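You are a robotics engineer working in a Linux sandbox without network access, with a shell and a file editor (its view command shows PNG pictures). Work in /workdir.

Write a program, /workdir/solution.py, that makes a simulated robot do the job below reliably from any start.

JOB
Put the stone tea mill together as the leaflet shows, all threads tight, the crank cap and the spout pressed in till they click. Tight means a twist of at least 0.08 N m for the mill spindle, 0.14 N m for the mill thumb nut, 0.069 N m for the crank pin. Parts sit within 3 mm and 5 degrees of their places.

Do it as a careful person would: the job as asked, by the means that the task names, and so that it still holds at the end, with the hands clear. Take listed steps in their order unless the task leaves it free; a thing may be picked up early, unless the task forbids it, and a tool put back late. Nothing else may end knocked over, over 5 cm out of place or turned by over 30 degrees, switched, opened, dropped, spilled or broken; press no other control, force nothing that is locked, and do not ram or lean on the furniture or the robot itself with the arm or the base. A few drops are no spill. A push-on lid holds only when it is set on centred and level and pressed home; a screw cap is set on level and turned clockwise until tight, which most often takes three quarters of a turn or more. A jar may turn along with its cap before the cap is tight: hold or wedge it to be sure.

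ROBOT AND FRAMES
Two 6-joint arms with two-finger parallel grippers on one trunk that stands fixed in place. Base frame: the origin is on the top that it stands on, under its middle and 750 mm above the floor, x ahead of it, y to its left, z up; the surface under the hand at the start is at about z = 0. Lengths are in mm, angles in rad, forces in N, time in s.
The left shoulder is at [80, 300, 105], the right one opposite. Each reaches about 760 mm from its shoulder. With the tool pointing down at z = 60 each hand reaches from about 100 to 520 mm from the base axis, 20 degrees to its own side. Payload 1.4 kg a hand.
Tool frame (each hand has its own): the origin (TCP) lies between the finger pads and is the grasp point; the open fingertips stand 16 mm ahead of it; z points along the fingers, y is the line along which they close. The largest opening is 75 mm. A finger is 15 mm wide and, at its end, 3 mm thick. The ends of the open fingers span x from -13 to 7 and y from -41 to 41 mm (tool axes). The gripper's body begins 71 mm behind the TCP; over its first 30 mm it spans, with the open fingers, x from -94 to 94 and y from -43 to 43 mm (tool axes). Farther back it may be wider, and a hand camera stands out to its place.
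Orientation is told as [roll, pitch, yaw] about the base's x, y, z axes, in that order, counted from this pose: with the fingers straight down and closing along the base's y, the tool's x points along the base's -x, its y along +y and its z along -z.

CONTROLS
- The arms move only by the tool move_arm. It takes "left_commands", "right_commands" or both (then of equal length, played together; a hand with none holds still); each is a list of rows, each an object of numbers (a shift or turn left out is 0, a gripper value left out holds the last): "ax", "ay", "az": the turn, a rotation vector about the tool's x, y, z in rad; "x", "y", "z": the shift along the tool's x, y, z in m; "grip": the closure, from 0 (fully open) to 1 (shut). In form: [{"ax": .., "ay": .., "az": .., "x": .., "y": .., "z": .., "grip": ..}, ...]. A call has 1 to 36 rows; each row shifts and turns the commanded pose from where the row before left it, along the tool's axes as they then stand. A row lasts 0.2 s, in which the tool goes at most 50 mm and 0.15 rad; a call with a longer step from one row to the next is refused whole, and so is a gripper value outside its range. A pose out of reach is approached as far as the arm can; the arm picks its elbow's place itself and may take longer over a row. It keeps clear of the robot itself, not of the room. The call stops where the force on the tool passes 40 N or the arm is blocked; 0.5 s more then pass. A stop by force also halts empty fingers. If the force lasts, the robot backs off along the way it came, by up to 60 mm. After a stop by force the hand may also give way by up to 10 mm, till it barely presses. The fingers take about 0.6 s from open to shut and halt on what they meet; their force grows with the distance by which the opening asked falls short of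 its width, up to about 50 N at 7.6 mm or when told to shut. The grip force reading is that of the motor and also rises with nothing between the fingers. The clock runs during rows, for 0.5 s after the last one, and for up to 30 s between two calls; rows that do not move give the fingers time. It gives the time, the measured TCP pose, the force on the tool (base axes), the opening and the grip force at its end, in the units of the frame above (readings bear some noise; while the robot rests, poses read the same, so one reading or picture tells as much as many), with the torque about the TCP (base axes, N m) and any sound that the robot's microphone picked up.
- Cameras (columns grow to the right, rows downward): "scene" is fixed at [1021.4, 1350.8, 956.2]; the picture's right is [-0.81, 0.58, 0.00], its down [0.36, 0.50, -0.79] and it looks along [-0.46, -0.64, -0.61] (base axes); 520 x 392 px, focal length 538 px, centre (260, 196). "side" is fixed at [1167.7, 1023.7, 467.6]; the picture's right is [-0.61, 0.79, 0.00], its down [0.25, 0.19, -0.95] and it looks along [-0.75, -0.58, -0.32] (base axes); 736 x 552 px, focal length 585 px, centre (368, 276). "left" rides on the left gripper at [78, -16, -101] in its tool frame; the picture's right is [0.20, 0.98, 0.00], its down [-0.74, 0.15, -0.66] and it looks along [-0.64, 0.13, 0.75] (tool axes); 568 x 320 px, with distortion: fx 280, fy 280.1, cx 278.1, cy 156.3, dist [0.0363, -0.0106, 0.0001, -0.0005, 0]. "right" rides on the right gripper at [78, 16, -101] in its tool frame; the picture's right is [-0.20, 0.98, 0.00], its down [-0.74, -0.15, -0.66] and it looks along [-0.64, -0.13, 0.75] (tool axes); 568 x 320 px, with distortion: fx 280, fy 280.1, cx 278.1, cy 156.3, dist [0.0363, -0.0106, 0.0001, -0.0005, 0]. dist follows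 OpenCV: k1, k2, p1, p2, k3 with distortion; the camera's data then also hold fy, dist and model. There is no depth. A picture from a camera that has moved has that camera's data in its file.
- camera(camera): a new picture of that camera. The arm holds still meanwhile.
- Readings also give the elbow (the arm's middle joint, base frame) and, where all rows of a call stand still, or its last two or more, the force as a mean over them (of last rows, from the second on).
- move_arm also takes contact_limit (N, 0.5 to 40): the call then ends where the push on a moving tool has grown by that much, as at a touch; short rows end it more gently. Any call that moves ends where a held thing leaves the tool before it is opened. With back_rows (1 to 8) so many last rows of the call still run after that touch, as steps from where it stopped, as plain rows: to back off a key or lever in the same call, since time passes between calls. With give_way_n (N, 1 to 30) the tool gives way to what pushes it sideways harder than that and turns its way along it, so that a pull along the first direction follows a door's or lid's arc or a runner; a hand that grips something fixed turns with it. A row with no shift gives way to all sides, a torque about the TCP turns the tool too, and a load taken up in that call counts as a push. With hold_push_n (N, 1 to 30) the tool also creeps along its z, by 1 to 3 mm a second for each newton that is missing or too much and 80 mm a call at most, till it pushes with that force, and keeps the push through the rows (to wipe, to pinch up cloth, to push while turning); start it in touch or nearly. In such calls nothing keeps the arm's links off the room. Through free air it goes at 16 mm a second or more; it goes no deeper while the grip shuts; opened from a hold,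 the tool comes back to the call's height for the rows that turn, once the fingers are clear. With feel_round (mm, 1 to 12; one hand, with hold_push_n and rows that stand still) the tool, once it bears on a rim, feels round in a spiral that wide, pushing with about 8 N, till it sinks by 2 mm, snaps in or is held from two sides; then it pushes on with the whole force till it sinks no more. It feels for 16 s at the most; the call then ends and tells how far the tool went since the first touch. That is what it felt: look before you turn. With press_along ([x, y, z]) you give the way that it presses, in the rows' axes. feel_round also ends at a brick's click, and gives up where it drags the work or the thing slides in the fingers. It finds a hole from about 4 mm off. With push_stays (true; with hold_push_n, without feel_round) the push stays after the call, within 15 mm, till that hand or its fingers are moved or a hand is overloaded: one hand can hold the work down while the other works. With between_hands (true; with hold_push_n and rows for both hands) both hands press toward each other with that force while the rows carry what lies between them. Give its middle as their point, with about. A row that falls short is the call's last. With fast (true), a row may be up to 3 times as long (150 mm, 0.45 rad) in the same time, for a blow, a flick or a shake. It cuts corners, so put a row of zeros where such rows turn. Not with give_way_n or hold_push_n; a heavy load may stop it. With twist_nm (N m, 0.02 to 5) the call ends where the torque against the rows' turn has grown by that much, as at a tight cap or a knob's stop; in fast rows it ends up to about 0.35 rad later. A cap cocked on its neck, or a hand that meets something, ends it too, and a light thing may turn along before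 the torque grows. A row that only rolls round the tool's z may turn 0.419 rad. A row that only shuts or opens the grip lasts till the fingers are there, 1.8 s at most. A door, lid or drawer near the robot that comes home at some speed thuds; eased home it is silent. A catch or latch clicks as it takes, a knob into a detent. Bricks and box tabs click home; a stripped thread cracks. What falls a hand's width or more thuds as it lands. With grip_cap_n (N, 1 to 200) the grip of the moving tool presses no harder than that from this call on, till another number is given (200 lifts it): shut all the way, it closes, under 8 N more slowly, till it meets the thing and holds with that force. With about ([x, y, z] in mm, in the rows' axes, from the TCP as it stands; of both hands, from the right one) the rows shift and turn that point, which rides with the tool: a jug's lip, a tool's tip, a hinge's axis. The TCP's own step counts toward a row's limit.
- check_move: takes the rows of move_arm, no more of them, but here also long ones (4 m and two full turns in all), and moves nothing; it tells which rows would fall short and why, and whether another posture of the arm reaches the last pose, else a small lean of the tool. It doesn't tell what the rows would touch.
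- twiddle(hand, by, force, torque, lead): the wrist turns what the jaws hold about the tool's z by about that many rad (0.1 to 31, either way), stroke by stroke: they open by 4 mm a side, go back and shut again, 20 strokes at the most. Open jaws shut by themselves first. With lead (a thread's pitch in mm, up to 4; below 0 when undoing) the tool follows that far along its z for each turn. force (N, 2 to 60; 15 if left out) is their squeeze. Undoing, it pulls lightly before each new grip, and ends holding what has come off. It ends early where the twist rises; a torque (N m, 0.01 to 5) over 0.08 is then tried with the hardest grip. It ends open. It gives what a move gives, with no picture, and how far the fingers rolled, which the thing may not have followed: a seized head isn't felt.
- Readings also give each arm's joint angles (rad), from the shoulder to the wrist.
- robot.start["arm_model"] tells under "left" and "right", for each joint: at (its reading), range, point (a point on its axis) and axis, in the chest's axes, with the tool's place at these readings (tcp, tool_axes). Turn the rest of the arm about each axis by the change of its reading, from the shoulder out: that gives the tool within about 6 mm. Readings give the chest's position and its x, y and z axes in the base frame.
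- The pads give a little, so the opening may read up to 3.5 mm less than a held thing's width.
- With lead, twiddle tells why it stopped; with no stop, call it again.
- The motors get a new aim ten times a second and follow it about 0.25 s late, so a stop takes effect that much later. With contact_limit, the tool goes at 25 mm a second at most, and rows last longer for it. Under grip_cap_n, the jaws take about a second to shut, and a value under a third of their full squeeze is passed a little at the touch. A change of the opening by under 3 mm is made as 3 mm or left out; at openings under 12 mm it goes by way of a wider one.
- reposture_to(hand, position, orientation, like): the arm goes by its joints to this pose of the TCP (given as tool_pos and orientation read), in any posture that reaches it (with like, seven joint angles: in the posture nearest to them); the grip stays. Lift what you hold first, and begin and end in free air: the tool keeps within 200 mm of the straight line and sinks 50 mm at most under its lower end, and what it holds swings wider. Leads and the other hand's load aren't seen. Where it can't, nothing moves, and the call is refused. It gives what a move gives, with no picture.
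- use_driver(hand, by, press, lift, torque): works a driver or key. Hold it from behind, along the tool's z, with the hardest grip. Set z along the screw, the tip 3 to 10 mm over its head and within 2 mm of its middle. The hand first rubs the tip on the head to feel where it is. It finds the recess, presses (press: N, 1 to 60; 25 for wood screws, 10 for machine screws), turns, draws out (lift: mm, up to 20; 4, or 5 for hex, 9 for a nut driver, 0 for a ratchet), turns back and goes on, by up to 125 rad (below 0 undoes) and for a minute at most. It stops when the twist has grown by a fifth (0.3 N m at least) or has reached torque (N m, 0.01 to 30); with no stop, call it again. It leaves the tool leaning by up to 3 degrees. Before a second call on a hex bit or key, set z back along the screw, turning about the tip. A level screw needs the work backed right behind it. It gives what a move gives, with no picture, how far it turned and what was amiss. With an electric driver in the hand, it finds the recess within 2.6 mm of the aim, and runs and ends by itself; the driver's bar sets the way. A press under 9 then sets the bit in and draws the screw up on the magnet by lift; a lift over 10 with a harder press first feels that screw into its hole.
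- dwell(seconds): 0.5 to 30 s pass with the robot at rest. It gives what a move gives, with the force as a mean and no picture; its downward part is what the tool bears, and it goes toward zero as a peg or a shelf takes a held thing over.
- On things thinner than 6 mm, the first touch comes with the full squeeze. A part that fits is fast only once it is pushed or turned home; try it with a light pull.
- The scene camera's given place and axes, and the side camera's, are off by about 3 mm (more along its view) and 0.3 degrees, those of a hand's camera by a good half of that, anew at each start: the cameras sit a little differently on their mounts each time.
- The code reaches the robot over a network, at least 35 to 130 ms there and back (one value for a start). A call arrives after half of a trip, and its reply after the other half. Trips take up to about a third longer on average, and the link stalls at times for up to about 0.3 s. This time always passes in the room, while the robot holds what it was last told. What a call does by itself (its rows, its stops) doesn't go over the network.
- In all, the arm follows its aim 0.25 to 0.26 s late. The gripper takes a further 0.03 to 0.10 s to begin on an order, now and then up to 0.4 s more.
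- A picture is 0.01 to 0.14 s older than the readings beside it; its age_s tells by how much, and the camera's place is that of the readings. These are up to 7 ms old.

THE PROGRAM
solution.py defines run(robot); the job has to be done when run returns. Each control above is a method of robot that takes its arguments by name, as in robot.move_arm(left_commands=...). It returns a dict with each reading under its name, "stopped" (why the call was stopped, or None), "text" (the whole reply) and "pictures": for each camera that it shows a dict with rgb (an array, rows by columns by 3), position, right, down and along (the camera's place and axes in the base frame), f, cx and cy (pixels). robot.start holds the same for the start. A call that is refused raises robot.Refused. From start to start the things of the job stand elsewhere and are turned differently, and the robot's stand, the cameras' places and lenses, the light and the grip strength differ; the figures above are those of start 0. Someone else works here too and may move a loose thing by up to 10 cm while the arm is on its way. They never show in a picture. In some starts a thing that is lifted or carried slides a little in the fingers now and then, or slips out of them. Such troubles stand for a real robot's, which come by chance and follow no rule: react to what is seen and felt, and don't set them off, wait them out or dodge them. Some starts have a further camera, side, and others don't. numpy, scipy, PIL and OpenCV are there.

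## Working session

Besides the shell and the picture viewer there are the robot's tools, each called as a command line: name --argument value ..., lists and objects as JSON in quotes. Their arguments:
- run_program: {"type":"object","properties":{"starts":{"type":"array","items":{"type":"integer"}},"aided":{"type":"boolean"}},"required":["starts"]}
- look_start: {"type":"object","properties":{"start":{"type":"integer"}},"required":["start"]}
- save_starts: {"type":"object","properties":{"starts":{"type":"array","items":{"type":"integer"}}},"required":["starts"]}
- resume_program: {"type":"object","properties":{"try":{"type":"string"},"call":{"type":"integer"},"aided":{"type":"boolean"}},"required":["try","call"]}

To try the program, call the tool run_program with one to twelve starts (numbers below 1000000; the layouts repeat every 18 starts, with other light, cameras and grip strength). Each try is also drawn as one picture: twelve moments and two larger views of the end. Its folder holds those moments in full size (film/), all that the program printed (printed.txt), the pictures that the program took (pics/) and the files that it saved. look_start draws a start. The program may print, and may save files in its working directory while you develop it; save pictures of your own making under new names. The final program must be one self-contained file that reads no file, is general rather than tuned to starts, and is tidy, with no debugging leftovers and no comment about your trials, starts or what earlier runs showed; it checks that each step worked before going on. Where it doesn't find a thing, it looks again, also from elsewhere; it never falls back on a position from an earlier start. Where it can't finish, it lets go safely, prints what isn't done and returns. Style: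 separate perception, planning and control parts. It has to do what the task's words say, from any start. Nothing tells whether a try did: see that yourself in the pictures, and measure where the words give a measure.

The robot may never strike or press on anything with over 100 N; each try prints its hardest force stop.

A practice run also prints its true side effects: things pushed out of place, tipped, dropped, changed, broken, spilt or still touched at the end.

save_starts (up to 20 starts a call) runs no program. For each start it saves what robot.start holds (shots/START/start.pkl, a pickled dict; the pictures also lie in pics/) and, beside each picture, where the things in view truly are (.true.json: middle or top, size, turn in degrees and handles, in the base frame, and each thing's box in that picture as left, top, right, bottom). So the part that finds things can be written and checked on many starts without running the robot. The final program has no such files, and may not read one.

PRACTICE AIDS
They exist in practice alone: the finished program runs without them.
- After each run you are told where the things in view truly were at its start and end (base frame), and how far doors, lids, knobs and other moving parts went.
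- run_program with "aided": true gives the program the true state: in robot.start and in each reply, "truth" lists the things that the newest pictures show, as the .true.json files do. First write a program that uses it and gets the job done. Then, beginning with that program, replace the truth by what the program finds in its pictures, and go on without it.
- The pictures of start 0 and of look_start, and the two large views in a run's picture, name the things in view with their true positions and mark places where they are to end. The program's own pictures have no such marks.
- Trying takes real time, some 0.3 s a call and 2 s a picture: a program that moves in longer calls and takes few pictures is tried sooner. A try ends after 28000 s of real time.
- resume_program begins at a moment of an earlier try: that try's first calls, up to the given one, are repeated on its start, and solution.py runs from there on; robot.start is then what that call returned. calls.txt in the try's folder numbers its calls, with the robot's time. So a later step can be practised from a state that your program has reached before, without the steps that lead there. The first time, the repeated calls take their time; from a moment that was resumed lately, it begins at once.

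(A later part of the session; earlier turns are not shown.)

run_program --starts '[84,85,86,87,88,89,90,91,92,93,94,95]'

```text
start 84: the program ran to its end; ended at 486 s after 267 calls; force stops 0; side effects: none; picture: runs/026_start84/film.png
truly, at the start (base frame, mm): mill base middle [316.0, -195.0, 55.0], turned -89.0 degrees; brass sleeve middle [312.0, -4.0, 30.0], turned -85.0 degrees; runner stone middle [190.0, -455.0, 23.0], turned 104.0 degrees; crank grip middle [244.0, -9.0, 32.0], turned -85.0 degrees; copper hopper middle [477.0, -362.0, 25.0], turned -96.0 degrees; hopper lid middle [456.0, -455.0, 17.0], turned -118.0 degrees; powder bowl middle [202.0, 197.0, 17.0], turned -107.0 degrees; powder sieve middle [282.0, 155.0, 9.0], turned -90.0 degrees; mill spindle middle [307.0, 64.0, 40.0], turned -85.0 degrees; mill thumb nut middle [171.0, 53.0, 18.0], turned -85.0 degrees; crank pin middle [239.0, 58.0, 43.0], turned -85.0 degrees; crank cap middle [177.0, -15.0, 18.0], turned -85.0 degrees; bamboo spout middle [168.0, -165.0, 9.0], turned -121.0 degrees; paper cup middle [203.0, 353.0, 73.0], turned -78.0 degrees; leaflet middle [693.0, -190.0, 133.0], turned -90.0 degrees; peg board middle [242.0, 24.0, 10.0], turned -85.0 degrees
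truly, at the end (base frame, mm): mill base middle [316.0, -195.0, 55.0], turned -89.0 degrees; runner stone middle [315.0, -133.0, 123.0], turned -92.0 degrees; crank grip middle [244.0, -10.0, 32.0], turned -86.0 degrees; copper hopper middle [477.0, -362.0, 25.0], turned -96.0 degrees; hopper lid middle [456.0, -455.0, 17.0], turned -118.0 degrees; powder bowl middle [202.0, 197.0, 17.0], turned -107.0 degrees; powder sieve middle [282.0, 155.0, 9.0], turned -90.0 degrees; mill spindle middle [315.0, -155.0, 130.0], turned -119.0 degrees; mill thumb nut middle [172.0, -29.0, 18.0], turned -48.0 degrees; crank pin middle [238.0, 58.0, 43.0], turned -86.0 degrees; crank cap middle [101.0, -39.0, 10.0], turned -66.0 degrees; bamboo spout middle [168.0, -165.0, 9.0], turned -121.0 degrees; paper cup middle [203.0, 353.0, 73.0], turned -78.0 degrees; paper cup middle [212.0, 592.0, 73.0], turned -80.0 degrees
TROUBLE mill thumb nut | the mill thumb nut isn't where it was | call 228 in inner.bring.pick.reach_for.look
TROUBLE mill thumb nut | the right arm stopped in row 6 (right hand): the held thing left the tool; the commanded pose is now the measu | call 246 in inner.bring.set_on.travel
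TROUBLE mill thumb nut | no arm can stand the mill thumb nut up | call 255 in inner.bring.stand_up.righting
TROUBLE mill thumb nut | no arm can stand the mill thumb nut up | call 256 in inner.bring.stand_up.righting
TROUBLE mill thumb nut | no arm can stand the mill thumb nut up | call 257 in inner.bring.stand_up.righting
TROUBLE mill thumb nut | no arm can stand the mill thumb nut up | call 258 in inner.bring.stand_up.righting
TROUBLE mill thumb nut | no arm can stand the mill thumb nut up | call 259 in inner.bring.stand_up.righting
TROUBLE mill thumb nut | no arm can stand the mill thumb nut up | call 260 in inner.bring.stand_up.righting
TROUBLE mill thumb nut | no arm can stand the mill thumb nut up | call 261 in inner.bring.stand_up.righting
TROUBLE mill thumb nut | no arm can stand the mill thumb nut up | call 262 in inner.bring.stand_up.righting
TROUBLE mill thumb nut | no arm can stand the mill thumb nut up | call 263 in inner.bring.stand_up.righting
TROUBLE mill thumb nut | no arm can stand the mill thumb nut up | call 264 in inner.bring.stand_up.righting
Stopped at the mill thumb nut: no arm can stand the mill thumb nut up.
Not fitted: mill thumb nut, crank pin, crank grip, crank cap, copper hopper, hopper lid, powder bowl, powder sieve, bamboo spout.

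start 85: the program ran to its end; ended at 1458 s after 886 calls; force stops 0; side effects: none; picture: runs/026_start85/film.png
truly, at the start (base frame, mm): mill base middle [256.0, -143.0, 55.0], turned -89.0 degrees; brass sleeve middle [266.0, 38.0, 30.0], turned -87.0 degrees; runner stone middle [182.0, -379.0, 23.0], turned 102.0 degrees; crank grip middle [198.0, 35.0, 32.0], turned -87.0 degrees; copper hopper middle [363.0, -328.0, 25.0], turned -111.0 degrees; hopper lid middle [375.0, -459.0, 17.0], turned -120.0 degrees; powder bowl middle [20.0, 139.0, 17.0], turned -61.0 degrees; powder sieve middle [188.0, 217.0, 9.0], turned -81.0 degrees; mill spindle middle [262.0, 106.0, 40.0], turned -87.0 degrees; mill thumb nut middle [126.0, 99.0, 18.0], turned -87.0 degrees; crank pin middle [194.0, 103.0, 43.0], turned -87.0 degrees; crank cap middle [130.0, 31.0, 18.0], turned -87.0 degrees; bamboo spout middle [101.0, -177.0, 9.0], turned -80.0 degrees; leaflet middle [622.0, -192.0, 133.0], turned -90.0 degrees; paper cup middle [153.0, 403.0, 73.0], turned -78.0 degrees; peg board middle [196.0, 69.0, 10.0], turned -87.0 degrees
truly, at the end (base frame, mm): mill base middle [256.0, -143.0, 55.0], turned -88.0 degrees; brass sleeve middle [255.0, -103.0, 120.0], turned -88.0 degrees; runner stone middle [255.0, -80.0, 123.0], turned -89.0 degrees; crank grip middle [254.0, -23.0, 160.0], turned -72.0 degrees; copper hopper middle [255.0, -102.0, 157.0], turned -64.0 degrees; hopper lid middle [254.0, -102.0, 192.0], turned -44.0 degrees; powder bowl middle [257.0, -228.0, 29.0], turned -113.0 degrees; powder sieve middle [258.0, -228.0, 48.0], turned -95.0 degrees; mill spindle middle [255.0, -103.0, 130.0], turned -103.0 degrees;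 mill thumb nut middle [255.0, -103.0, 156.0], turned -134.0 degrees; crank pin middle [254.0, -23.0, 159.0], turned -107.0 degrees; crank cap middle [254.0, -23.0, 191.0], turned -104.0 degrees; bamboo spout middle [257.0, -185.0, 73.0], turned -88.0 degrees; paper cup middle [153.0, 403.0, 73.0], turned -78.0 degrees; leaflet middle [622.0, -192.0, 133.0], turned -90.0 degrees
TROUBLE runner stone | the runner stone isn't where it was | call 222 in inner.bring.pick.reach_for.look
The mill is put together.

start 86: the program ran to its end; ended at 1470 s after 907 calls; force stops 0; side effects: none; picture: runs/026_start86/film.png
truly, at the start (base frame, mm): mill base middle [292.0, 508.0, 55.0], turned 86.0 degrees; brass sleeve middle [282.0, 299.0, 30.0], turned 86.0 degrees; runner stone middle [388.0, 747.0, 23.0], turned -107.0 degrees; crank grip middle [350.0, 295.0, 32.0], turned 86.0 degrees; copper hopper middle [215.0, 690.0, 25.0], turned 90.0 degrees; hopper lid middle [204.0, 770.0, 17.0], turned 95.0 degrees; powder bowl middle [516.0, 180.0, 17.0], turned 112.0 degrees; powder sieve middle [362.0, 140.0, 9.0], turned 104.0 degrees; mill spindle middle [278.0, 231.0, 40.0], turned 86.0 degrees; mill thumb nut middle [413.0, 223.0, 18.0], turned 86.0 degrees; crank pin middle [345.0, 227.0, 43.0], turned 86.0 degrees; crank cap middle [418.0, 290.0, 18.0], turned 86.0 degrees; bamboo spout middle [470.0, 516.0, 9.0], turned 117.0 degrees; paper cup middle [388.0, -292.0, 73.0], turned 100.0 degrees; peg board middle [348.0, 261.0, 10.0], turned 86.0 degrees; paper cup middle [397.0, -53.0, 73.0], turned 102.0 degrees
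truly, at the end (base frame, mm): mill base middle [224.0, 490.0, 55.0], turned 121.0 degrees; brass sleeve middle [245.0, 456.0, 120.0], turned 134.0 degrees; runner stone middle [256.0, 436.0, 123.0], turned 118.0 degrees; crank grip middle [283.0, 386.0, 160.0], turned 146.0 degrees; copper hopper middle [246.0, 456.0, 157.0], turned 104.0 degrees; hopper lid middle [247.0, 456.0, 192.0], turned 78.0 degrees; powder bowl middle [183.0, 563.0, 29.0], turned -86.0 degrees; powder sieve middle [183.0, 563.0, 48.0], turned -79.0 degrees; mill spindle middle [245.0, 456.0, 130.0], turned 151.0 degrees; mill thumb nut middle [245.0, 456.0, 156.0], turned -180.0 degrees; crank pin middle [283.0, 386.0, 159.0], turned 162.0 degrees; crank cap middle [283.0, 386.0, 191.0], turned 162.0 degrees; bamboo spout middle [203.0, 526.0, 73.0], turned 121.0 degrees; paper cup middle [388.0, -292.0, 73.0], turned 100.0 degrees; peg board middle [346.0, 262.0, 10.0], turned 86.0 degrees; paper cup middle [397.0, -53.0, 73.0], turned 102.0 degrees
TROUBLE mill spindle | the mill spindle isn't where it was | call 128 in inner.screw.take_for_turning.reach_for.look
The mill is put together.

start 87: the program ran to its end; ended at 1299 s after 821 calls; force stops 0; side effects: none; picture: runs/026_start87/film.png
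truly, at the start (base frame, mm): mill base middle [308.0, -125.0, 55.0], turned -94.0 degrees; brass sleeve middle [330.0, 61.0, 30.0], turned -90.0 degrees; runner stone middle [199.0, -406.0, 23.0], turned 96.0 degrees; crank grip middle [262.0, 61.0, 32.0], turned -90.0 degrees; copper hopper middle [425.0, -307.0, 25.0], turned -89.0 degrees; hopper lid middle [444.0, -403.0, 17.0], turned -67.0 degrees; powder bowl middle [92.0, 136.0, 17.0], turned -99.0 degrees; powder sieve middle [157.0, 225.0, 9.0], turned -114.0 degrees; mill spindle middle [330.0, 129.0, 40.0], turned -90.0 degrees; mill thumb nut middle [194.0, 129.0, 18.0], turned -90.0 degrees; crank pin middle [262.0, 129.0, 43.0], turned -90.0 degrees; crank cap middle [194.0, 61.0, 18.0], turned -90.0 degrees; bamboo spout middle [160.0, -207.0, 9.0], turned -62.0 degrees; paper cup middle [203.0, 403.0, 73.0], turned -78.0 degrees; peg board middle [262.0, 95.0, 10.0], turned -90.0 degrees; leaflet middle [619.0, -142.0, 133.0], turned -89.0 degrees
truly, at the end (base frame, mm): mill base middle [308.0, -125.0, 55.0], turned -94.0 degrees; brass sleeve middle [311.0, -85.0, 120.0], turned -94.0 degrees; runner stone middle [314.0, -62.0, 123.0], turned -95.0 degrees; crank grip middle [319.0, -5.0, 160.0], turned -44.0 degrees; copper hopper middle [311.0, -85.0, 157.0], turned -49.0 degrees; hopper lid middle [311.0, -86.0, 192.0], turned -11.0 degrees; powder bowl middle [303.0, -208.0, 29.0], turned -134.0 degrees; powder sieve middle [303.0, -208.0, 48.0], turned 159.0 degrees; mill thumb nut middle [311.0, -85.0, 156.0], turned -125.0 degrees; crank pin middle [318.0, -5.0, 159.0], turned -110.0 degrees; crank cap middle [318.0, -5.0, 191.0], turned -105.0 degrees; bamboo spout middle [305.0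, -166.0, 73.0], turned -93.0 degrees; paper cup middle [203.0, 403.0, 73.0], turned -78.0 degrees; paper cup middle [212.0, 642.0, 73.0], turned -80.0 degrees; leaflet middle [619.0, -142.0, 133.0], turned -89.0 degrees
TROUBLE powder sieve | the right arm has no clear way | call 742 in inner.bring.pick.reach_for.travel
TROUBLE bamboo spout | the right arm has no clear way | call 773 in inner.bring.pick.reach_for.travel
The mill is put together.

start 88: the program ran to its end; ended at 68 s after 15 calls; force stops 0; side effects: none; picture: runs/026_start88/film.png
truly, at the start (base frame, mm): mill base middle [302.0, -102.0, 55.0], turned -88.0 degrees; brass sleeve middle [311.0, 91.0, 30.0], turned -92.0 degrees; runner stone middle [212.0, -350.0, 23.0], turned 115.0 degrees; crank grip middle [243.0, 94.0, 32.0], turned -92.0 degrees; copper hopper middle [459.0, -272.0, 25.0], turned -109.0 degrees; hopper lid middle [440.0, -404.0, 17.0], turned -99.0 degrees; powder bowl middle [179.0, 241.0, 17.0], turned -92.0 degrees; powder sieve middle [274.0, 302.0, 9.0], turned -72.0 degrees; mill spindle middle [313.0, 159.0, 40.0], turned -92.0 degrees; mill thumb nut middle [177.0, 164.0, 18.0], turned -92.0 degrees; crank pin middle [245.0, 162.0, 43.0], turned -92.0 degrees; crank cap middle [175.0, 96.0, 18.0], turned -92.0 degrees; bamboo spout middle [136.0, -53.0, 9.0], turned -112.0 degrees; paper cup middle [203.0, 453.0, 73.0], turned -78.0 degrees; peg board middle [244.0, 128.0, 10.0], turned -92.0 degrees; leaflet middle [697.0, -141.0, 133.0], turned -92.0 degrees
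truly, at the end (base frame, mm): mill base middle [302.0, -102.0, 55.0], turned -88.0 degrees; brass sleeve middle [311.0, 91.0, 30.0], turned -92.0 degrees; runner stone middle [212.0, -350.0, 23.0], turned 115.0 degrees; crank grip middle [243.0, 94.0, 32.0], turned -92.0 degrees; copper hopper middle [459.0, -272.0, 25.0], turned -109.0 degrees; hopper lid middle [440.0, -404.0, 17.0], turned -99.0 degrees; powder bowl middle [179.0, 241.0, 17.0], turned -92.0 degrees; powder sieve middle [274.0, 302.0, 9.0], turned -72.0 degrees; mill spindle middle [313.0, 159.0, 40.0], turned -92.0 degrees; mill thumb nut middle [177.0, 164.0, 18.0], turned -92.0 degrees; crank pin middle [245.0, 162.0, 43.0], turned -92.0 degrees; crank cap middle [175.0, 96.0, 18.0], turned -92.0 degrees; bamboo spout middle [136.0, -53.0, 9.0], turned -112.0 degrees; paper cup middle [203.0, 453.0, 73.0], turned -78.0 degrees; paper cup middle [212.0, 692.0, 73.0], turned -80.0 degrees; peg board middle [244.0, 128.0, 10.0], turned -92.0 degrees
nix/store/wj1f56qky4pmjc7l0r6b6l7whnnw7hp6-python3-3.13.15/lib/python3.13/contextlib.py", line 85, in inner
    return func(*args, **kwds)
  File "/workdir/dev/lib.py", line 2050, in survey
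    arm, tool = self.planner.close_up(leads, self.active)
                ~~~~~~~~~~~~~~~~~~~~~^^^^^^^^^^^^^^^^^^^^
  File "/workdir/dev/lib.py", line 1516, in close_up
    return self.viewpoint(np.vstack(clouds), worths, 0, 1.4, active)[:2]
           ~~~~~~~~~~~~~~^^^^^^^^^^^^^^^^^^^^^^^^^^^^^^^^^^^^^^^^^^^
  File "/workdir/dev/lib.py", line 1505, in viewpoint
    for k in np.argsort(-np.maximum(quality - seen, 0) @ worths / effort)[:12]:
                        ~~~~~~~~~~~~~~~~~~~~~~~~~~~~~~~^~~~~~~~
ValueError: matmul: Input operand 1 has a mismatch in its core dimension 0, with gufunc signature (n?,k),(k,m?)->(n?,m?) (size 172 is different from 0)

TROUBLE mill spindle | a computation failed: ValueError('matmul: Input operand 1 has a mismatch in its core dimension 0, with gufunc  | call 14 in inner.inner.__exit__.reckoning
SURVEY BROKE ib.py", line 46, in reckoning
    yield
    return func(*args, **kwds)
  File "/workdir/dev/lib.py", line 2050, in survey
    arm, tool = self.planner.close_up(leads, self.active)
                ~~~~~~~~~~~~~~~~~~~~~^^^^^^^^^^^^^^^^^^^^
  File "/workdir/dev/lib.py", line 1516, in close_up
    return self.viewpoint(np.vstack(clouds), worths, 0, 1.4, active)[:2]
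           ~~~~~~~~~~~~~~^^^^^^^^^^^^^^^^^^^^^^^^^^^^^^^^^^^^^^^^^^^
  File "/workdir/dev/lib.py", line 1505, in viewpoint
    for k in np.argsort(-np.maximum(quality - seen, 0) @ worths / effort)[:12]:
                        ~~~~~~~~~~~~~~~~~~~~~~~~~~~~~~~^~~~~~~~
ValueError: matmul: Input operand 1 has a mismatch in its core dimension 0, with gufunc signature (n?,k),(k,m?)->(n?,m?) (size 172 is different from 0)

TROUBLE mill spindle | a computation failed: ValueError('matmul: Input operand 1 has a mismatch in its core dimension 0, with gufunc  | call 15 in inner.inner.__exit__.reckoning
Stopped at the mill spindle: a computation failed: ValueError('matmul: Input operand 1 has a mismatch in its core dimension 0, with gufunc signature (n?,k),(k,m?)->(n?,m?) (size 172 is different from 0)').
Not fitted: mill spindle, brass sleeve, runner stone, mill thumb nut, crank pin, crank grip, crank cap, copper hopper, hopper lid, powder bowl, powder sieve, bamboo spout.

start 89: the program ran to its end; ended at 1233 s after 761 calls; force stops 0; side effects: none; picture: runs/026_start89/film.png
truly, at the start (base frame, mm): mill base middle [298.0, -104.0, 55.0], turned -90.0 degrees; brass sleeve middle [317.0, 68.0, 30.0], turned -90.0 degrees; runner stone middle [192.0, -333.0, 23.0], turned 86.0 degrees; crank grip middle [249.0, 68.0, 32.0], turned -90.0 degrees; copper hopper middle [459.0, -250.0, 25.0], turned -66.0 degrees; hopper lid middle [428.0, -359.0, 17.0], turned -109.0 degrees; powder bowl middle [167.0, 231.0, 17.0], turned -82.0 degrees; powder sieve middle [280.0, 230.0, 9.0], turned -75.0 degrees; mill spindle middle [317.0, 136.0, 40.0], turned -90.0 degrees; mill thumb nut middle [181.0, 136.0, 18.0], turned -90.0 degrees; crank pin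 middle [249.0, 136.0, 43.0], turned -90.0 degrees; crank cap middle [181.0, 68.0, 18.0], turned -90.0 degrees; bamboo spout middle [103.0, -50.0, 9.0], turned -54.0 degrees; paper cup middle [203.0, 453.0, 73.0], turned -78.0 degrees; peg board middle [249.0, 102.0, 10.0], turned -90.0 degrees; leaflet middle [696.0, -140.0, 133.0], turned -90.0 degrees
truly, at the end (base frame, mm): mill base middle [298.0, -104.0, 55.0], turned -90.0 degrees; runner stone middle [299.0, -42.0, 123.0], turned -91.0 degrees; crank grip middle [299.0, 15.0, 160.0], turned -46.0 degrees; copper hopper middle [299.0, -65.0, 157.0], turned -21.0 degrees; hopper lid middle [299.0, -64.0, 192.0], turned -49.0 degrees; powder bowl middle [300.0, -188.0, 29.0], turned -142.0 degrees; powder sieve middle [300.0, -188.0, 48.0], turned -90.0 degrees; mill spindle middle [298.0, -64.0, 130.0], turned -104.0 degrees; mill thumb nut middle [298.0, -64.0, 156.0], turned -120.0 degrees; crank pin middle [300.0, 15.0, 159.0], turned -106.0 degrees; crank cap middle [300.0, 15.0, 191.0], turned -121.0 degrees; bamboo spout middle [299.0, -146.0, 73.0], turned -89.0 degrees; paper cup middle [203.0, 453.0, 73.0], turned -78.0 degrees; paper cup middle [212.0, 692.0, 73.0], turned -80.0 degrees; peg board middle [248.0, 101.0, 10.0], turned -90.0 degrees
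The mill is put together.

start 90: the program ran to its end; ended at 889 s after 573 calls; force stops 0; side effects: mill nut is still touched; picture: runs/026_start90/film.png
truly, at the start (base frame, mm): mill base middle [278.0, 500.0, 55.0], turned 89.0 degrees; brass sleeve middle [271.0, 318.0, 30.0], turned 93.0 degrees; runner stone middle [468.0, 688.0, 23.0], turned -112.0 degrees; crank grip middle [339.0, 321.0, 32.0], turned 93.0 degrees; copper hopper middle [117.0, 558.0, 25.0], turned 119.0 degrees; hopper lid middle [203.0, 826.0, 17.0], turned 74.0 degrees; powder bowl middle [517.0, 156.0, 17.0], turned 88.0 degrees; powder sieve middle [415.0, 155.0, 9.0], turned 69.0 degrees; mill spindle middle [275.0, 250.0, 40.0], turned 93.0 degrees; mill thumb nut middle [410.0, 256.0, 18.0], turned 93.0 degrees; crank pin middle [343.0, 253.0, 43.0], turned 93.0 degrees; crank cap middle [407.0, 324.0, 18.0], turned 93.0 degrees; bamboo spout middle [462.0, 421.0, 9.0], turned 103.0 degrees; paper cup middle [388.0, -293.0, 73.0], turned 101.0 degrees; peg board middle [341.0, 287.0, 10.0], turned 93.0 degrees; paper cup middle [397.0, -53.0, 73.0], turned 102.0 degrees
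truly, at the end (base frame, mm): mill base middle [278.0, 500.0, 55.0], turned 89.0 degrees; brass sleeve middle [277.0, 460.0, 120.0], turned 89.0 degrees; runner stone middle [279.0, 438.0, 123.0], turned 91.0 degrees; crank grip middle [338.0, 321.0, 32.0], turned 93.0 degrees; copper hopper middle [117.0, 558.0, 25.0], turned 119.0 degrees; hopper lid middle [203.0, 826.0, 17.0], turned 74.0 degrees; powder bowl middle [517.0, 156.0, 17.0], turned 88.0 degrees; powder sieve middle [415.0, 155.0, 9.0], turned 69.0 degrees; mill spindle middle [277.0, 460.0, 130.0], turned 120.0 degrees; mill thumb nut middle [346.0, 411.0, 321.0], turned -29.0 degrees; crank pin middle [342.0, 254.0, 43.0], turned 93.0 degrees; crank cap middle [406.0, 325.0, 18.0], turned 93.0 degrees; bamboo spout middle [462.0, 421.0, 9.0], turned 103.0 degrees; paper cup middle [388.0, -293.0, 73.0], turned 101.0 degrees; peg board middle [340.0, 288.0, 10.0], turned 93.0 degrees; paper cup middle [397.0, -53.0, 73.0], turned 102.0 degrees
TROUBLE mill thumb nut | the mill thumb nut isn't where it was | call 234 in inner.bring.pick.reach_for.look
TROUBLE mill thumb nut | the mill thumb nut isn't where it was | call 302 in inner.bring.stand_up.pick.reach_for.look
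TROUBLE mill thumb nut | the left arm stopped in row 1 (left hand): the held thing left the tool; the commanded pose is now the measure | call 322 in inner.bring.set_on.travel
TROUBLE mill thumb nut | the mill thumb nut doesn't go on the mill spindle | call 408 in inner.bring.set_on
TROUBLE mill thumb nut | the mill thumb nut doesn't go on the mill spindle | call 472 in inner.bring.set_on
TROUBLE mill thumb nut | the mill thumb nut doesn't go on the mill spindle | call 545 in inner.bring.set_on
TROUBLE mill thumb nut | there is no room to put the mill thumb nut down | call 549 in inner.bring.put_aside
TROUBLE mill thumb nut | there is no room to put the mill thumb nut down | call 551 in inner.bring.put_aside
TROUBLE mill thumb nut | there is no room to put the mill thumb nut down | call 553 in inner.bring.put_aside
TROUBLE mill thumb nut | there is no room to put the mill thumb nut down | call 555 in inner.bring.put_aside
TROUBLE mill thumb nut | there is no room to put the mill thumb nut down | call 557 in inner.bring.put_aside
TROUBLE mill thumb nut | there is no room to put the mill thumb nut down | call 559 in inner.bring.put_aside
Stopped at the mill thumb nut: there is no room to put the mill thumb nut down.
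TROUBLE mill thumb nut | there is no room to put the mill thumb nut down | call 561 in leave.put_aside
TROUBLE mill thumb nut | there is no room to put the mill thumb nut down | call 563 in leave.put_aside
TROUBLE mill thumb nut | there is no room to put the mill thumb nut down | call 565 in leave.put_aside
TROUBLE mill thumb nut | there is no room to put the mill thumb nut down | call 567 in leave.put_aside
TROUBLE mill thumb nut | there is no room to put the mill thumb nut down | call 569 in leave.put_aside
Not fitted: mill thumb nut, crank pin, crank grip, crank cap, copper hopper, hopper lid, powder bowl, powder sieve, bamboo spout.

start 91: the program ran to its end; ended at 1423 s after 813 calls; force stops 1, the hardest at 40 N; side effects: none; picture: runs/026_start91/film.png
truly, at the start (base frame, mm): mill base middle [315.0, -73.0, 55.0], turned -93.0 degrees; brass sleeve middle [320.0, 112.0, 30.0], turned -89.0 degrees; runner stone middle [229.0, -313.0, 23.0], turned 96.0 degrees; crank grip middle [252.0, 111.0, 32.0], turned -89.0 degrees; copper hopper middle [506.0, -213.0, 25.0], turned -112.0 degrees; hopper lid middle [441.0, -339.0, 17.0], turned -107.0 degrees; powder bowl middle [75.0, 122.0, 17.0], turned -107.0 degrees; powder sieve middle [169.0, 262.0, 9.0], turned -106.0 degrees; mill spindle middle [319.0, 180.0, 40.0], turned -89.0 degrees; mill thumb nut middle [183.0, 177.0, 18.0], turned -89.0 degrees; crank pin middle [251.0, 179.0, 43.0], turned -89.0 degrees; crank cap middle [184.0, 109.0, 18.0], turned -89.0 degrees; bamboo spout middle [178.0, -129.0, 9.0], turned -115.0 degrees; peg board middle [251.0, 145.0, 10.0], turned -89.0 degrees; paper cup middle [203.0, 453.0, 73.0], turned -78.0 degrees; leaflet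 middle [665.0, -126.0, 133.0], turned -89.0 degrees
truly, at the end (base frame, mm): mill base middle [315.0, -73.0, 55.0], turned -93.0 degrees; brass sleeve middle [317.0, -33.0, 120.0], turned -93.0 degrees; runner stone middle [319.0, -10.0, 123.0], turned -94.0 degrees; crank grip middle [323.0, 47.0, 160.0], turned -101.0 degrees; copper hopper middle [318.0, -32.0, 157.0], turned -85.0 degrees; hopper lid middle [317.0, -32.0, 192.0], turned -66.0 degrees; powder bowl middle [312.0, -156.0, 29.0], turned -143.0 degrees; powder sieve middle [311.0, -156.0, 48.0], turned -173.0 degrees; mill spindle middle [317.0, -33.0, 130.0], turned -109.0 degrees; mill thumb nut middle [317.0, -33.0, 156.0], turned -123.0 degrees; crank pin middle [324.0, 47.0, 159.0], turned -107.0 degrees; crank cap middle [324.0, 47.0, 191.0], turned -101.0 degrees; bamboo spout middle [313.0, -114.0, 73.0], turned -93.0 degrees; paper cup middle [203.0, 453.0, 73.0], turned -78.0 degrees; peg board middle [251.0, 144.0, 10.0], turned -89.0 degrees
The mill is put together.

start 92: the program ran to its end; ended at 1505 s after 839 calls; force stops 0; side effects: none; picture: runs/026_start92/film.png
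truly, at the start (base frame, mm): mill base middle [257.0, -131.0, 55.0], turned -89.0 degrees; brass sleeve middle [262.0, 50.0, 30.0], turned -93.0 degrees; runner stone middle [170.0, -370.0, 23.0], turned 89.0 degrees; crank grip middle [194.0, 54.0, 32.0], turned -93.0 degrees; copper hopper middle [357.0, -342.0, 25.0], turned -74.0 degrees; hopper lid middle [352.0, -463.0, 17.0], turned -58.0 degrees; powder bowl middle [21.0, 138.0, 17.0], turned -127.0 degrees; powder sieve middle [182.0, 249.0, 9.0], turned -115.0 degrees; mill spindle middle [266.0, 118.0, 40.0], turned -93.0 degrees; mill thumb nut middle [130.0, 125.0, 18.0], turned -93.0 degrees; crank pin middle [198.0, 122.0, 43.0], turned -93.0 degrees; crank cap middle [127.0, 57.0, 18.0], turned -93.0 degrees; bamboo spout middle [58.0, -122.0, 9.0], turned -112.0 degrees; paper cup middle [153.0, 403.0, 73.0], turned -78.0 degrees; leaflet middle [578.0, -85.0, 133.0], turned -90.0 degrees; peg board middle [196.0, 88.0, 10.0], turned -93.0 degrees
truly, at the end (base frame, mm): mill base middle [258.0, -131.0, 55.0], turned -89.0 degrees; brass sleeve middle [257.0, -91.0, 120.0], turned -104.0 degrees; runner stone middle [257.0, -68.0, 123.0], turned -89.0 degrees; crank grip middle [256.0, -11.0, 160.0], turned -25.0 degrees; copper hopper middle [257.0, -92.0, 157.0], turned -13.0 degrees; hopper lid middle [258.0, -92.0, 192.0], turned 18.0 degrees; powder bowl middle [260.0, -216.0, 29.0], turned -170.0 degrees; powder sieve middle [260.0, -216.0, 48.0], turned -174.0 degrees; mill spindle middle [257.0, -91.0, 130.0], turned -119.0 degrees; mill thumb nut middle [257.0, -91.0, 156.0], turned -119.0 degrees; crank pin middle [256.0, -11.0, 159.0], turned -103.0 degrees; crank cap middle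 [256.0, -11.0, 191.0], turned -117.0 degrees; bamboo spout middle [258.0, -173.0, 73.0], turned -89.0 degrees; paper cup middle [153.0, 403.0, 73.0], turned -78.0 degrees; paper cup middle [162.0, 642.0, 73.0], turned -80.0 degrees
The mill is put together.

start 93: the program ran to its end; ended at 1253 s after 795 calls; force stops 0; side effects: none; picture: runs/026_start93/film.png
truly, at the start (base frame, mm): mill base middle [279.0, 495.0, 55.0], turned 89.0 degrees; brass sleeve middle [275.0, 304.0, 30.0], turned 92.0 degrees; runner stone middle [425.0, 747.0, 23.0], turned -117.0 degrees; crank grip middle [343.0, 306.0, 32.0], turned 92.0 degrees; copper hopper middle [131.0, 655.0, 25.0], turned 101.0 degrees; hopper lid middle [167.0, 811.0, 17.0], turned 109.0 degrees; powder bowl middle [471.0, 155.0, 17.0], turned 85.0 degrees; powder sieve middle [318.0, 122.0, 9.0], turned 120.0 degrees; mill spindle middle [277.0, 236.0, 40.0], turned 92.0 degrees; mill thumb nut middle [413.0, 239.0, 18.0], turned 92.0 degrees; crank pin middle [345.0, 238.0, 43.0], turned 92.0 degrees; crank cap middle [411.0, 307.0, 18.0], turned 92.0 degrees; bamboo spout middle [430.0, 470.0, 9.0], turned 69.0 degrees; paper cup middle [392.0, -292.0, 73.0], turned 87.0 degrees; peg board middle [344.0, 272.0, 10.0], turned 92.0 degrees; paper cup middle [397.0, -53.0, 73.0], turned 102.0 degrees
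truly, at the end (base frame, mm): mill base middle [279.0, 495.0, 55.0], turned 89.0 degrees; brass sleeve middle [278.0, 454.0, 120.0], turned 92.0 degrees; runner stone middle [278.0, 432.0, 123.0], turned 88.0 degrees; crank grip middle [275.0, 375.0, 160.0], turned 134.0 degrees; copper hopper middle [278.0, 454.0, 157.0], turned 69.0 degrees; hopper lid middle [279.0, 454.0, 192.0], turned 63.0 degrees; powder bowl middle [280.0, 580.0, 29.0], turned -140.0 degrees; powder sieve middle [280.0, 579.0, 48.0], turned -91.0 degrees; mill spindle middle [279.0, 455.0, 130.0], turned 134.0 degrees; mill thumb nut middle [279.0, 455.0, 156.0], turned 134.0 degrees; crank pin middle [276.0, 375.0, 159.0], turned 115.0 degrees; crank cap middle [276.0, 375.0, 191.0], turned 117.0 degrees; bamboo spout middle [279.0, 536.0, 73.0], turned 90.0 degrees; paper cup middle [392.0, -292.0, 73.0], turned 87.0 degrees; peg board middle [342.0, 271.0, 10.0], turned 91.0 degrees; paper cup middle [397.0, -53.0, 73.0], turned 102.0 degrees
TROUBLE bamboo spout | the bamboo spout isn't where it was | call 718 in inner.bring.pick.reach_for.look
The mill is put together.

start 94: the program ran to its end; ended at 1343 s after 841 calls; force stops 0; side effects: none; picture: runs/026_start94/film.png
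truly, at the start (base frame, mm): mill base middle [278.0, 576.0, 55.0], turned 89.0 degrees; brass sleeve middle [277.0, 404.0, 30.0], turned 89.0 degrees; runner stone middle [379.0, 850.0, 23.0], turned -106.0 degrees; crank grip middle [345.0, 403.0, 32.0], turned 89.0 degrees; copper hopper middle [136.0, 787.0, 25.0], turned 53.0 degrees; hopper lid middle [147.0, 906.0, 17.0], turned 101.0 degrees; powder bowl middle [447.0, 238.0, 17.0], turned 116.0 degrees; powder sieve middle [335.0, 254.0, 9.0], turned 89.0 degrees; mill spindle middle [275.0, 336.0, 40.0], turned 89.0 degrees; mill thumb nut middle [411.0, 334.0, 18.0], turned 89.0 degrees; crank pin middle [343.0, 335.0, 43.0], turned 89.0 degrees; crank cap middle [413.0, 402.0, 18.0], turned 89.0 degrees; bamboo spout middle [444.0, 541.0, 9.0], turned 110.0 degrees; paper cup middle [388.0, -192.0, 73.0], turned 100.0 degrees; peg board middle [344.0, 369.0, 10.0], turned 89.0 degrees; paper cup middle [397.0, 47.0, 73.0], turned 102.0 degrees
truly, at the end (base frame, mm): mill base middle [200.0, 549.0, 55.0], turned 130.0 degrees; brass sleeve middle [226.0, 518.0, 120.0], turned 129.0 degrees; runner stone middle [240.0, 502.0, 123.0], turned 131.0 degrees; crank grip middle [278.0, 459.0, 160.0], turned 77.0 degrees; copper hopper middle [226.0, 519.0, 157.0], turned 62.0 degrees; hopper lid middle [227.0, 519.0, 192.0], turned 107.0 degrees; powder bowl middle [146.0, 611.0, 29.0], turned -69.0 degrees; powder sieve middle [146.0, 611.0, 48.0], turned -97.0 degrees; mill spindle middle [226.0, 518.0, 130.0], turned 146.0 degrees; mill thumb nut middle [226.0, 518.0, 156.0], turned 176.0 degrees; crank pin middle [278.0, 458.0, 159.0], turned 145.0 degrees; crank cap middle [278.0, 458.0, 191.0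], turned 136.0 degrees; bamboo spout middle [173.0, 580.0, 73.0], turned 131.0 degrees; peg board middle [347.0, 365.0, 10.0], turned 91.0 degrees; paper cup middle [388.0, -192.0, 73.0], turned 100.0 degrees; paper cup middle [397.0, 47.0, 73.0], turned 102.0 degrees
TROUBLE runner stone | the left arm stopped in row 14 (left hand): the held thing left the tool; the commanded pose is now the measur | call 175 in inner.bring.set_on.travel
TROUBLE runner stone | the left arm stopped in row 17 (left hand): the held thing left the tool; the commanded pose is now the measur | call 193 in inner.bring.set_on.travel
The mill is put together.

start 95: the program ran to its end; ended at 1290 s after 835 calls; force stops 0; side effects: none; picture: runs/026_start95/film.png
truly, at the start (base frame, mm): mill base middle [281.0, 568.0, 55.0], turned 94.0 degrees; brass sleeve middle [270.0, 389.0, 30.0], turned 90.0 degrees; runner stone middle [375.0, 833.0, 23.0], turned -112.0 degrees; crank grip middle [338.0, 389.0, 32.0], turned 90.0 degrees; copper hopper middle [102.0, 700.0, 25.0], turned 117.0 degrees; hopper lid middle [193.0, 828.0, 17.0], turned 102.0 degrees; powder bowl middle [402.0, 239.0, 17.0], turned 110.0 degrees; powder sieve middle [316.0, 202.0, 9.0], turned 82.0 degrees; mill spindle middle [270.0, 321.0, 40.0], turned 90.0 degrees; mill thumb nut middle [406.0, 321.0, 18.0], turned 90.0 degrees; crank pin middle [338.0, 321.0, 43.0], turned 90.0 degrees; crank cap middle [406.0, 389.0, 18.0], turned 90.0 degrees; bamboo spout middle [470.0, 546.0, 9.0], turned 76.0 degrees; paper cup middle [388.0, -192.0, 73.0], turned 100.0 degrees; peg board middle [338.0, 355.0, 10.0], turned 90.0 degrees; paper cup middle [397.0, 47.0, 73.0], turned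 102.0 degrees
truly, at the end (base frame, mm): mill base middle [227.0, 551.0, 55.0], turned 121.0 degrees; brass sleeve middle [248.0, 517.0, 120.0], turned 121.0 degrees; runner stone middle [260.0, 498.0, 123.0], turned 122.0 degrees; crank grip middle [290.0, 450.0, 160.0], turned 54.0 degrees; copper hopper middle [248.0, 518.0, 157.0], turned 103.0 degrees; hopper lid middle [248.0, 518.0, 192.0], turned 102.0 degrees; powder bowl middle [183.0, 623.0, 29.0], turned -100.0 degrees; powder sieve middle [182.0, 623.0, 48.0], turned -111.0 degrees; mill spindle middle [248.0, 517.0, 130.0], turned 151.0 degrees; mill thumb nut middle [248.0, 517.0, 156.0], turned -98.0 degrees; crank pin middle [290.0, 449.0, 159.0], turned 149.0 degrees; crank cap middle [290.0, 449.0, 191.0], turned 128.0 degrees; bamboo spout middle [206.0, 586.0, 73.0], turned 121.0 degrees; paper cup middle [388.0, -192.0, 73.0], turned 100.0 degrees; peg board middle [338.0, 352.0, 10.0], turned 91.0 degrees
TROUBLE mill thumb nut | the mill thumb nut isn't where it was | call 210 in inner.bring.pick.reach_for.look
The mill is put together.
```

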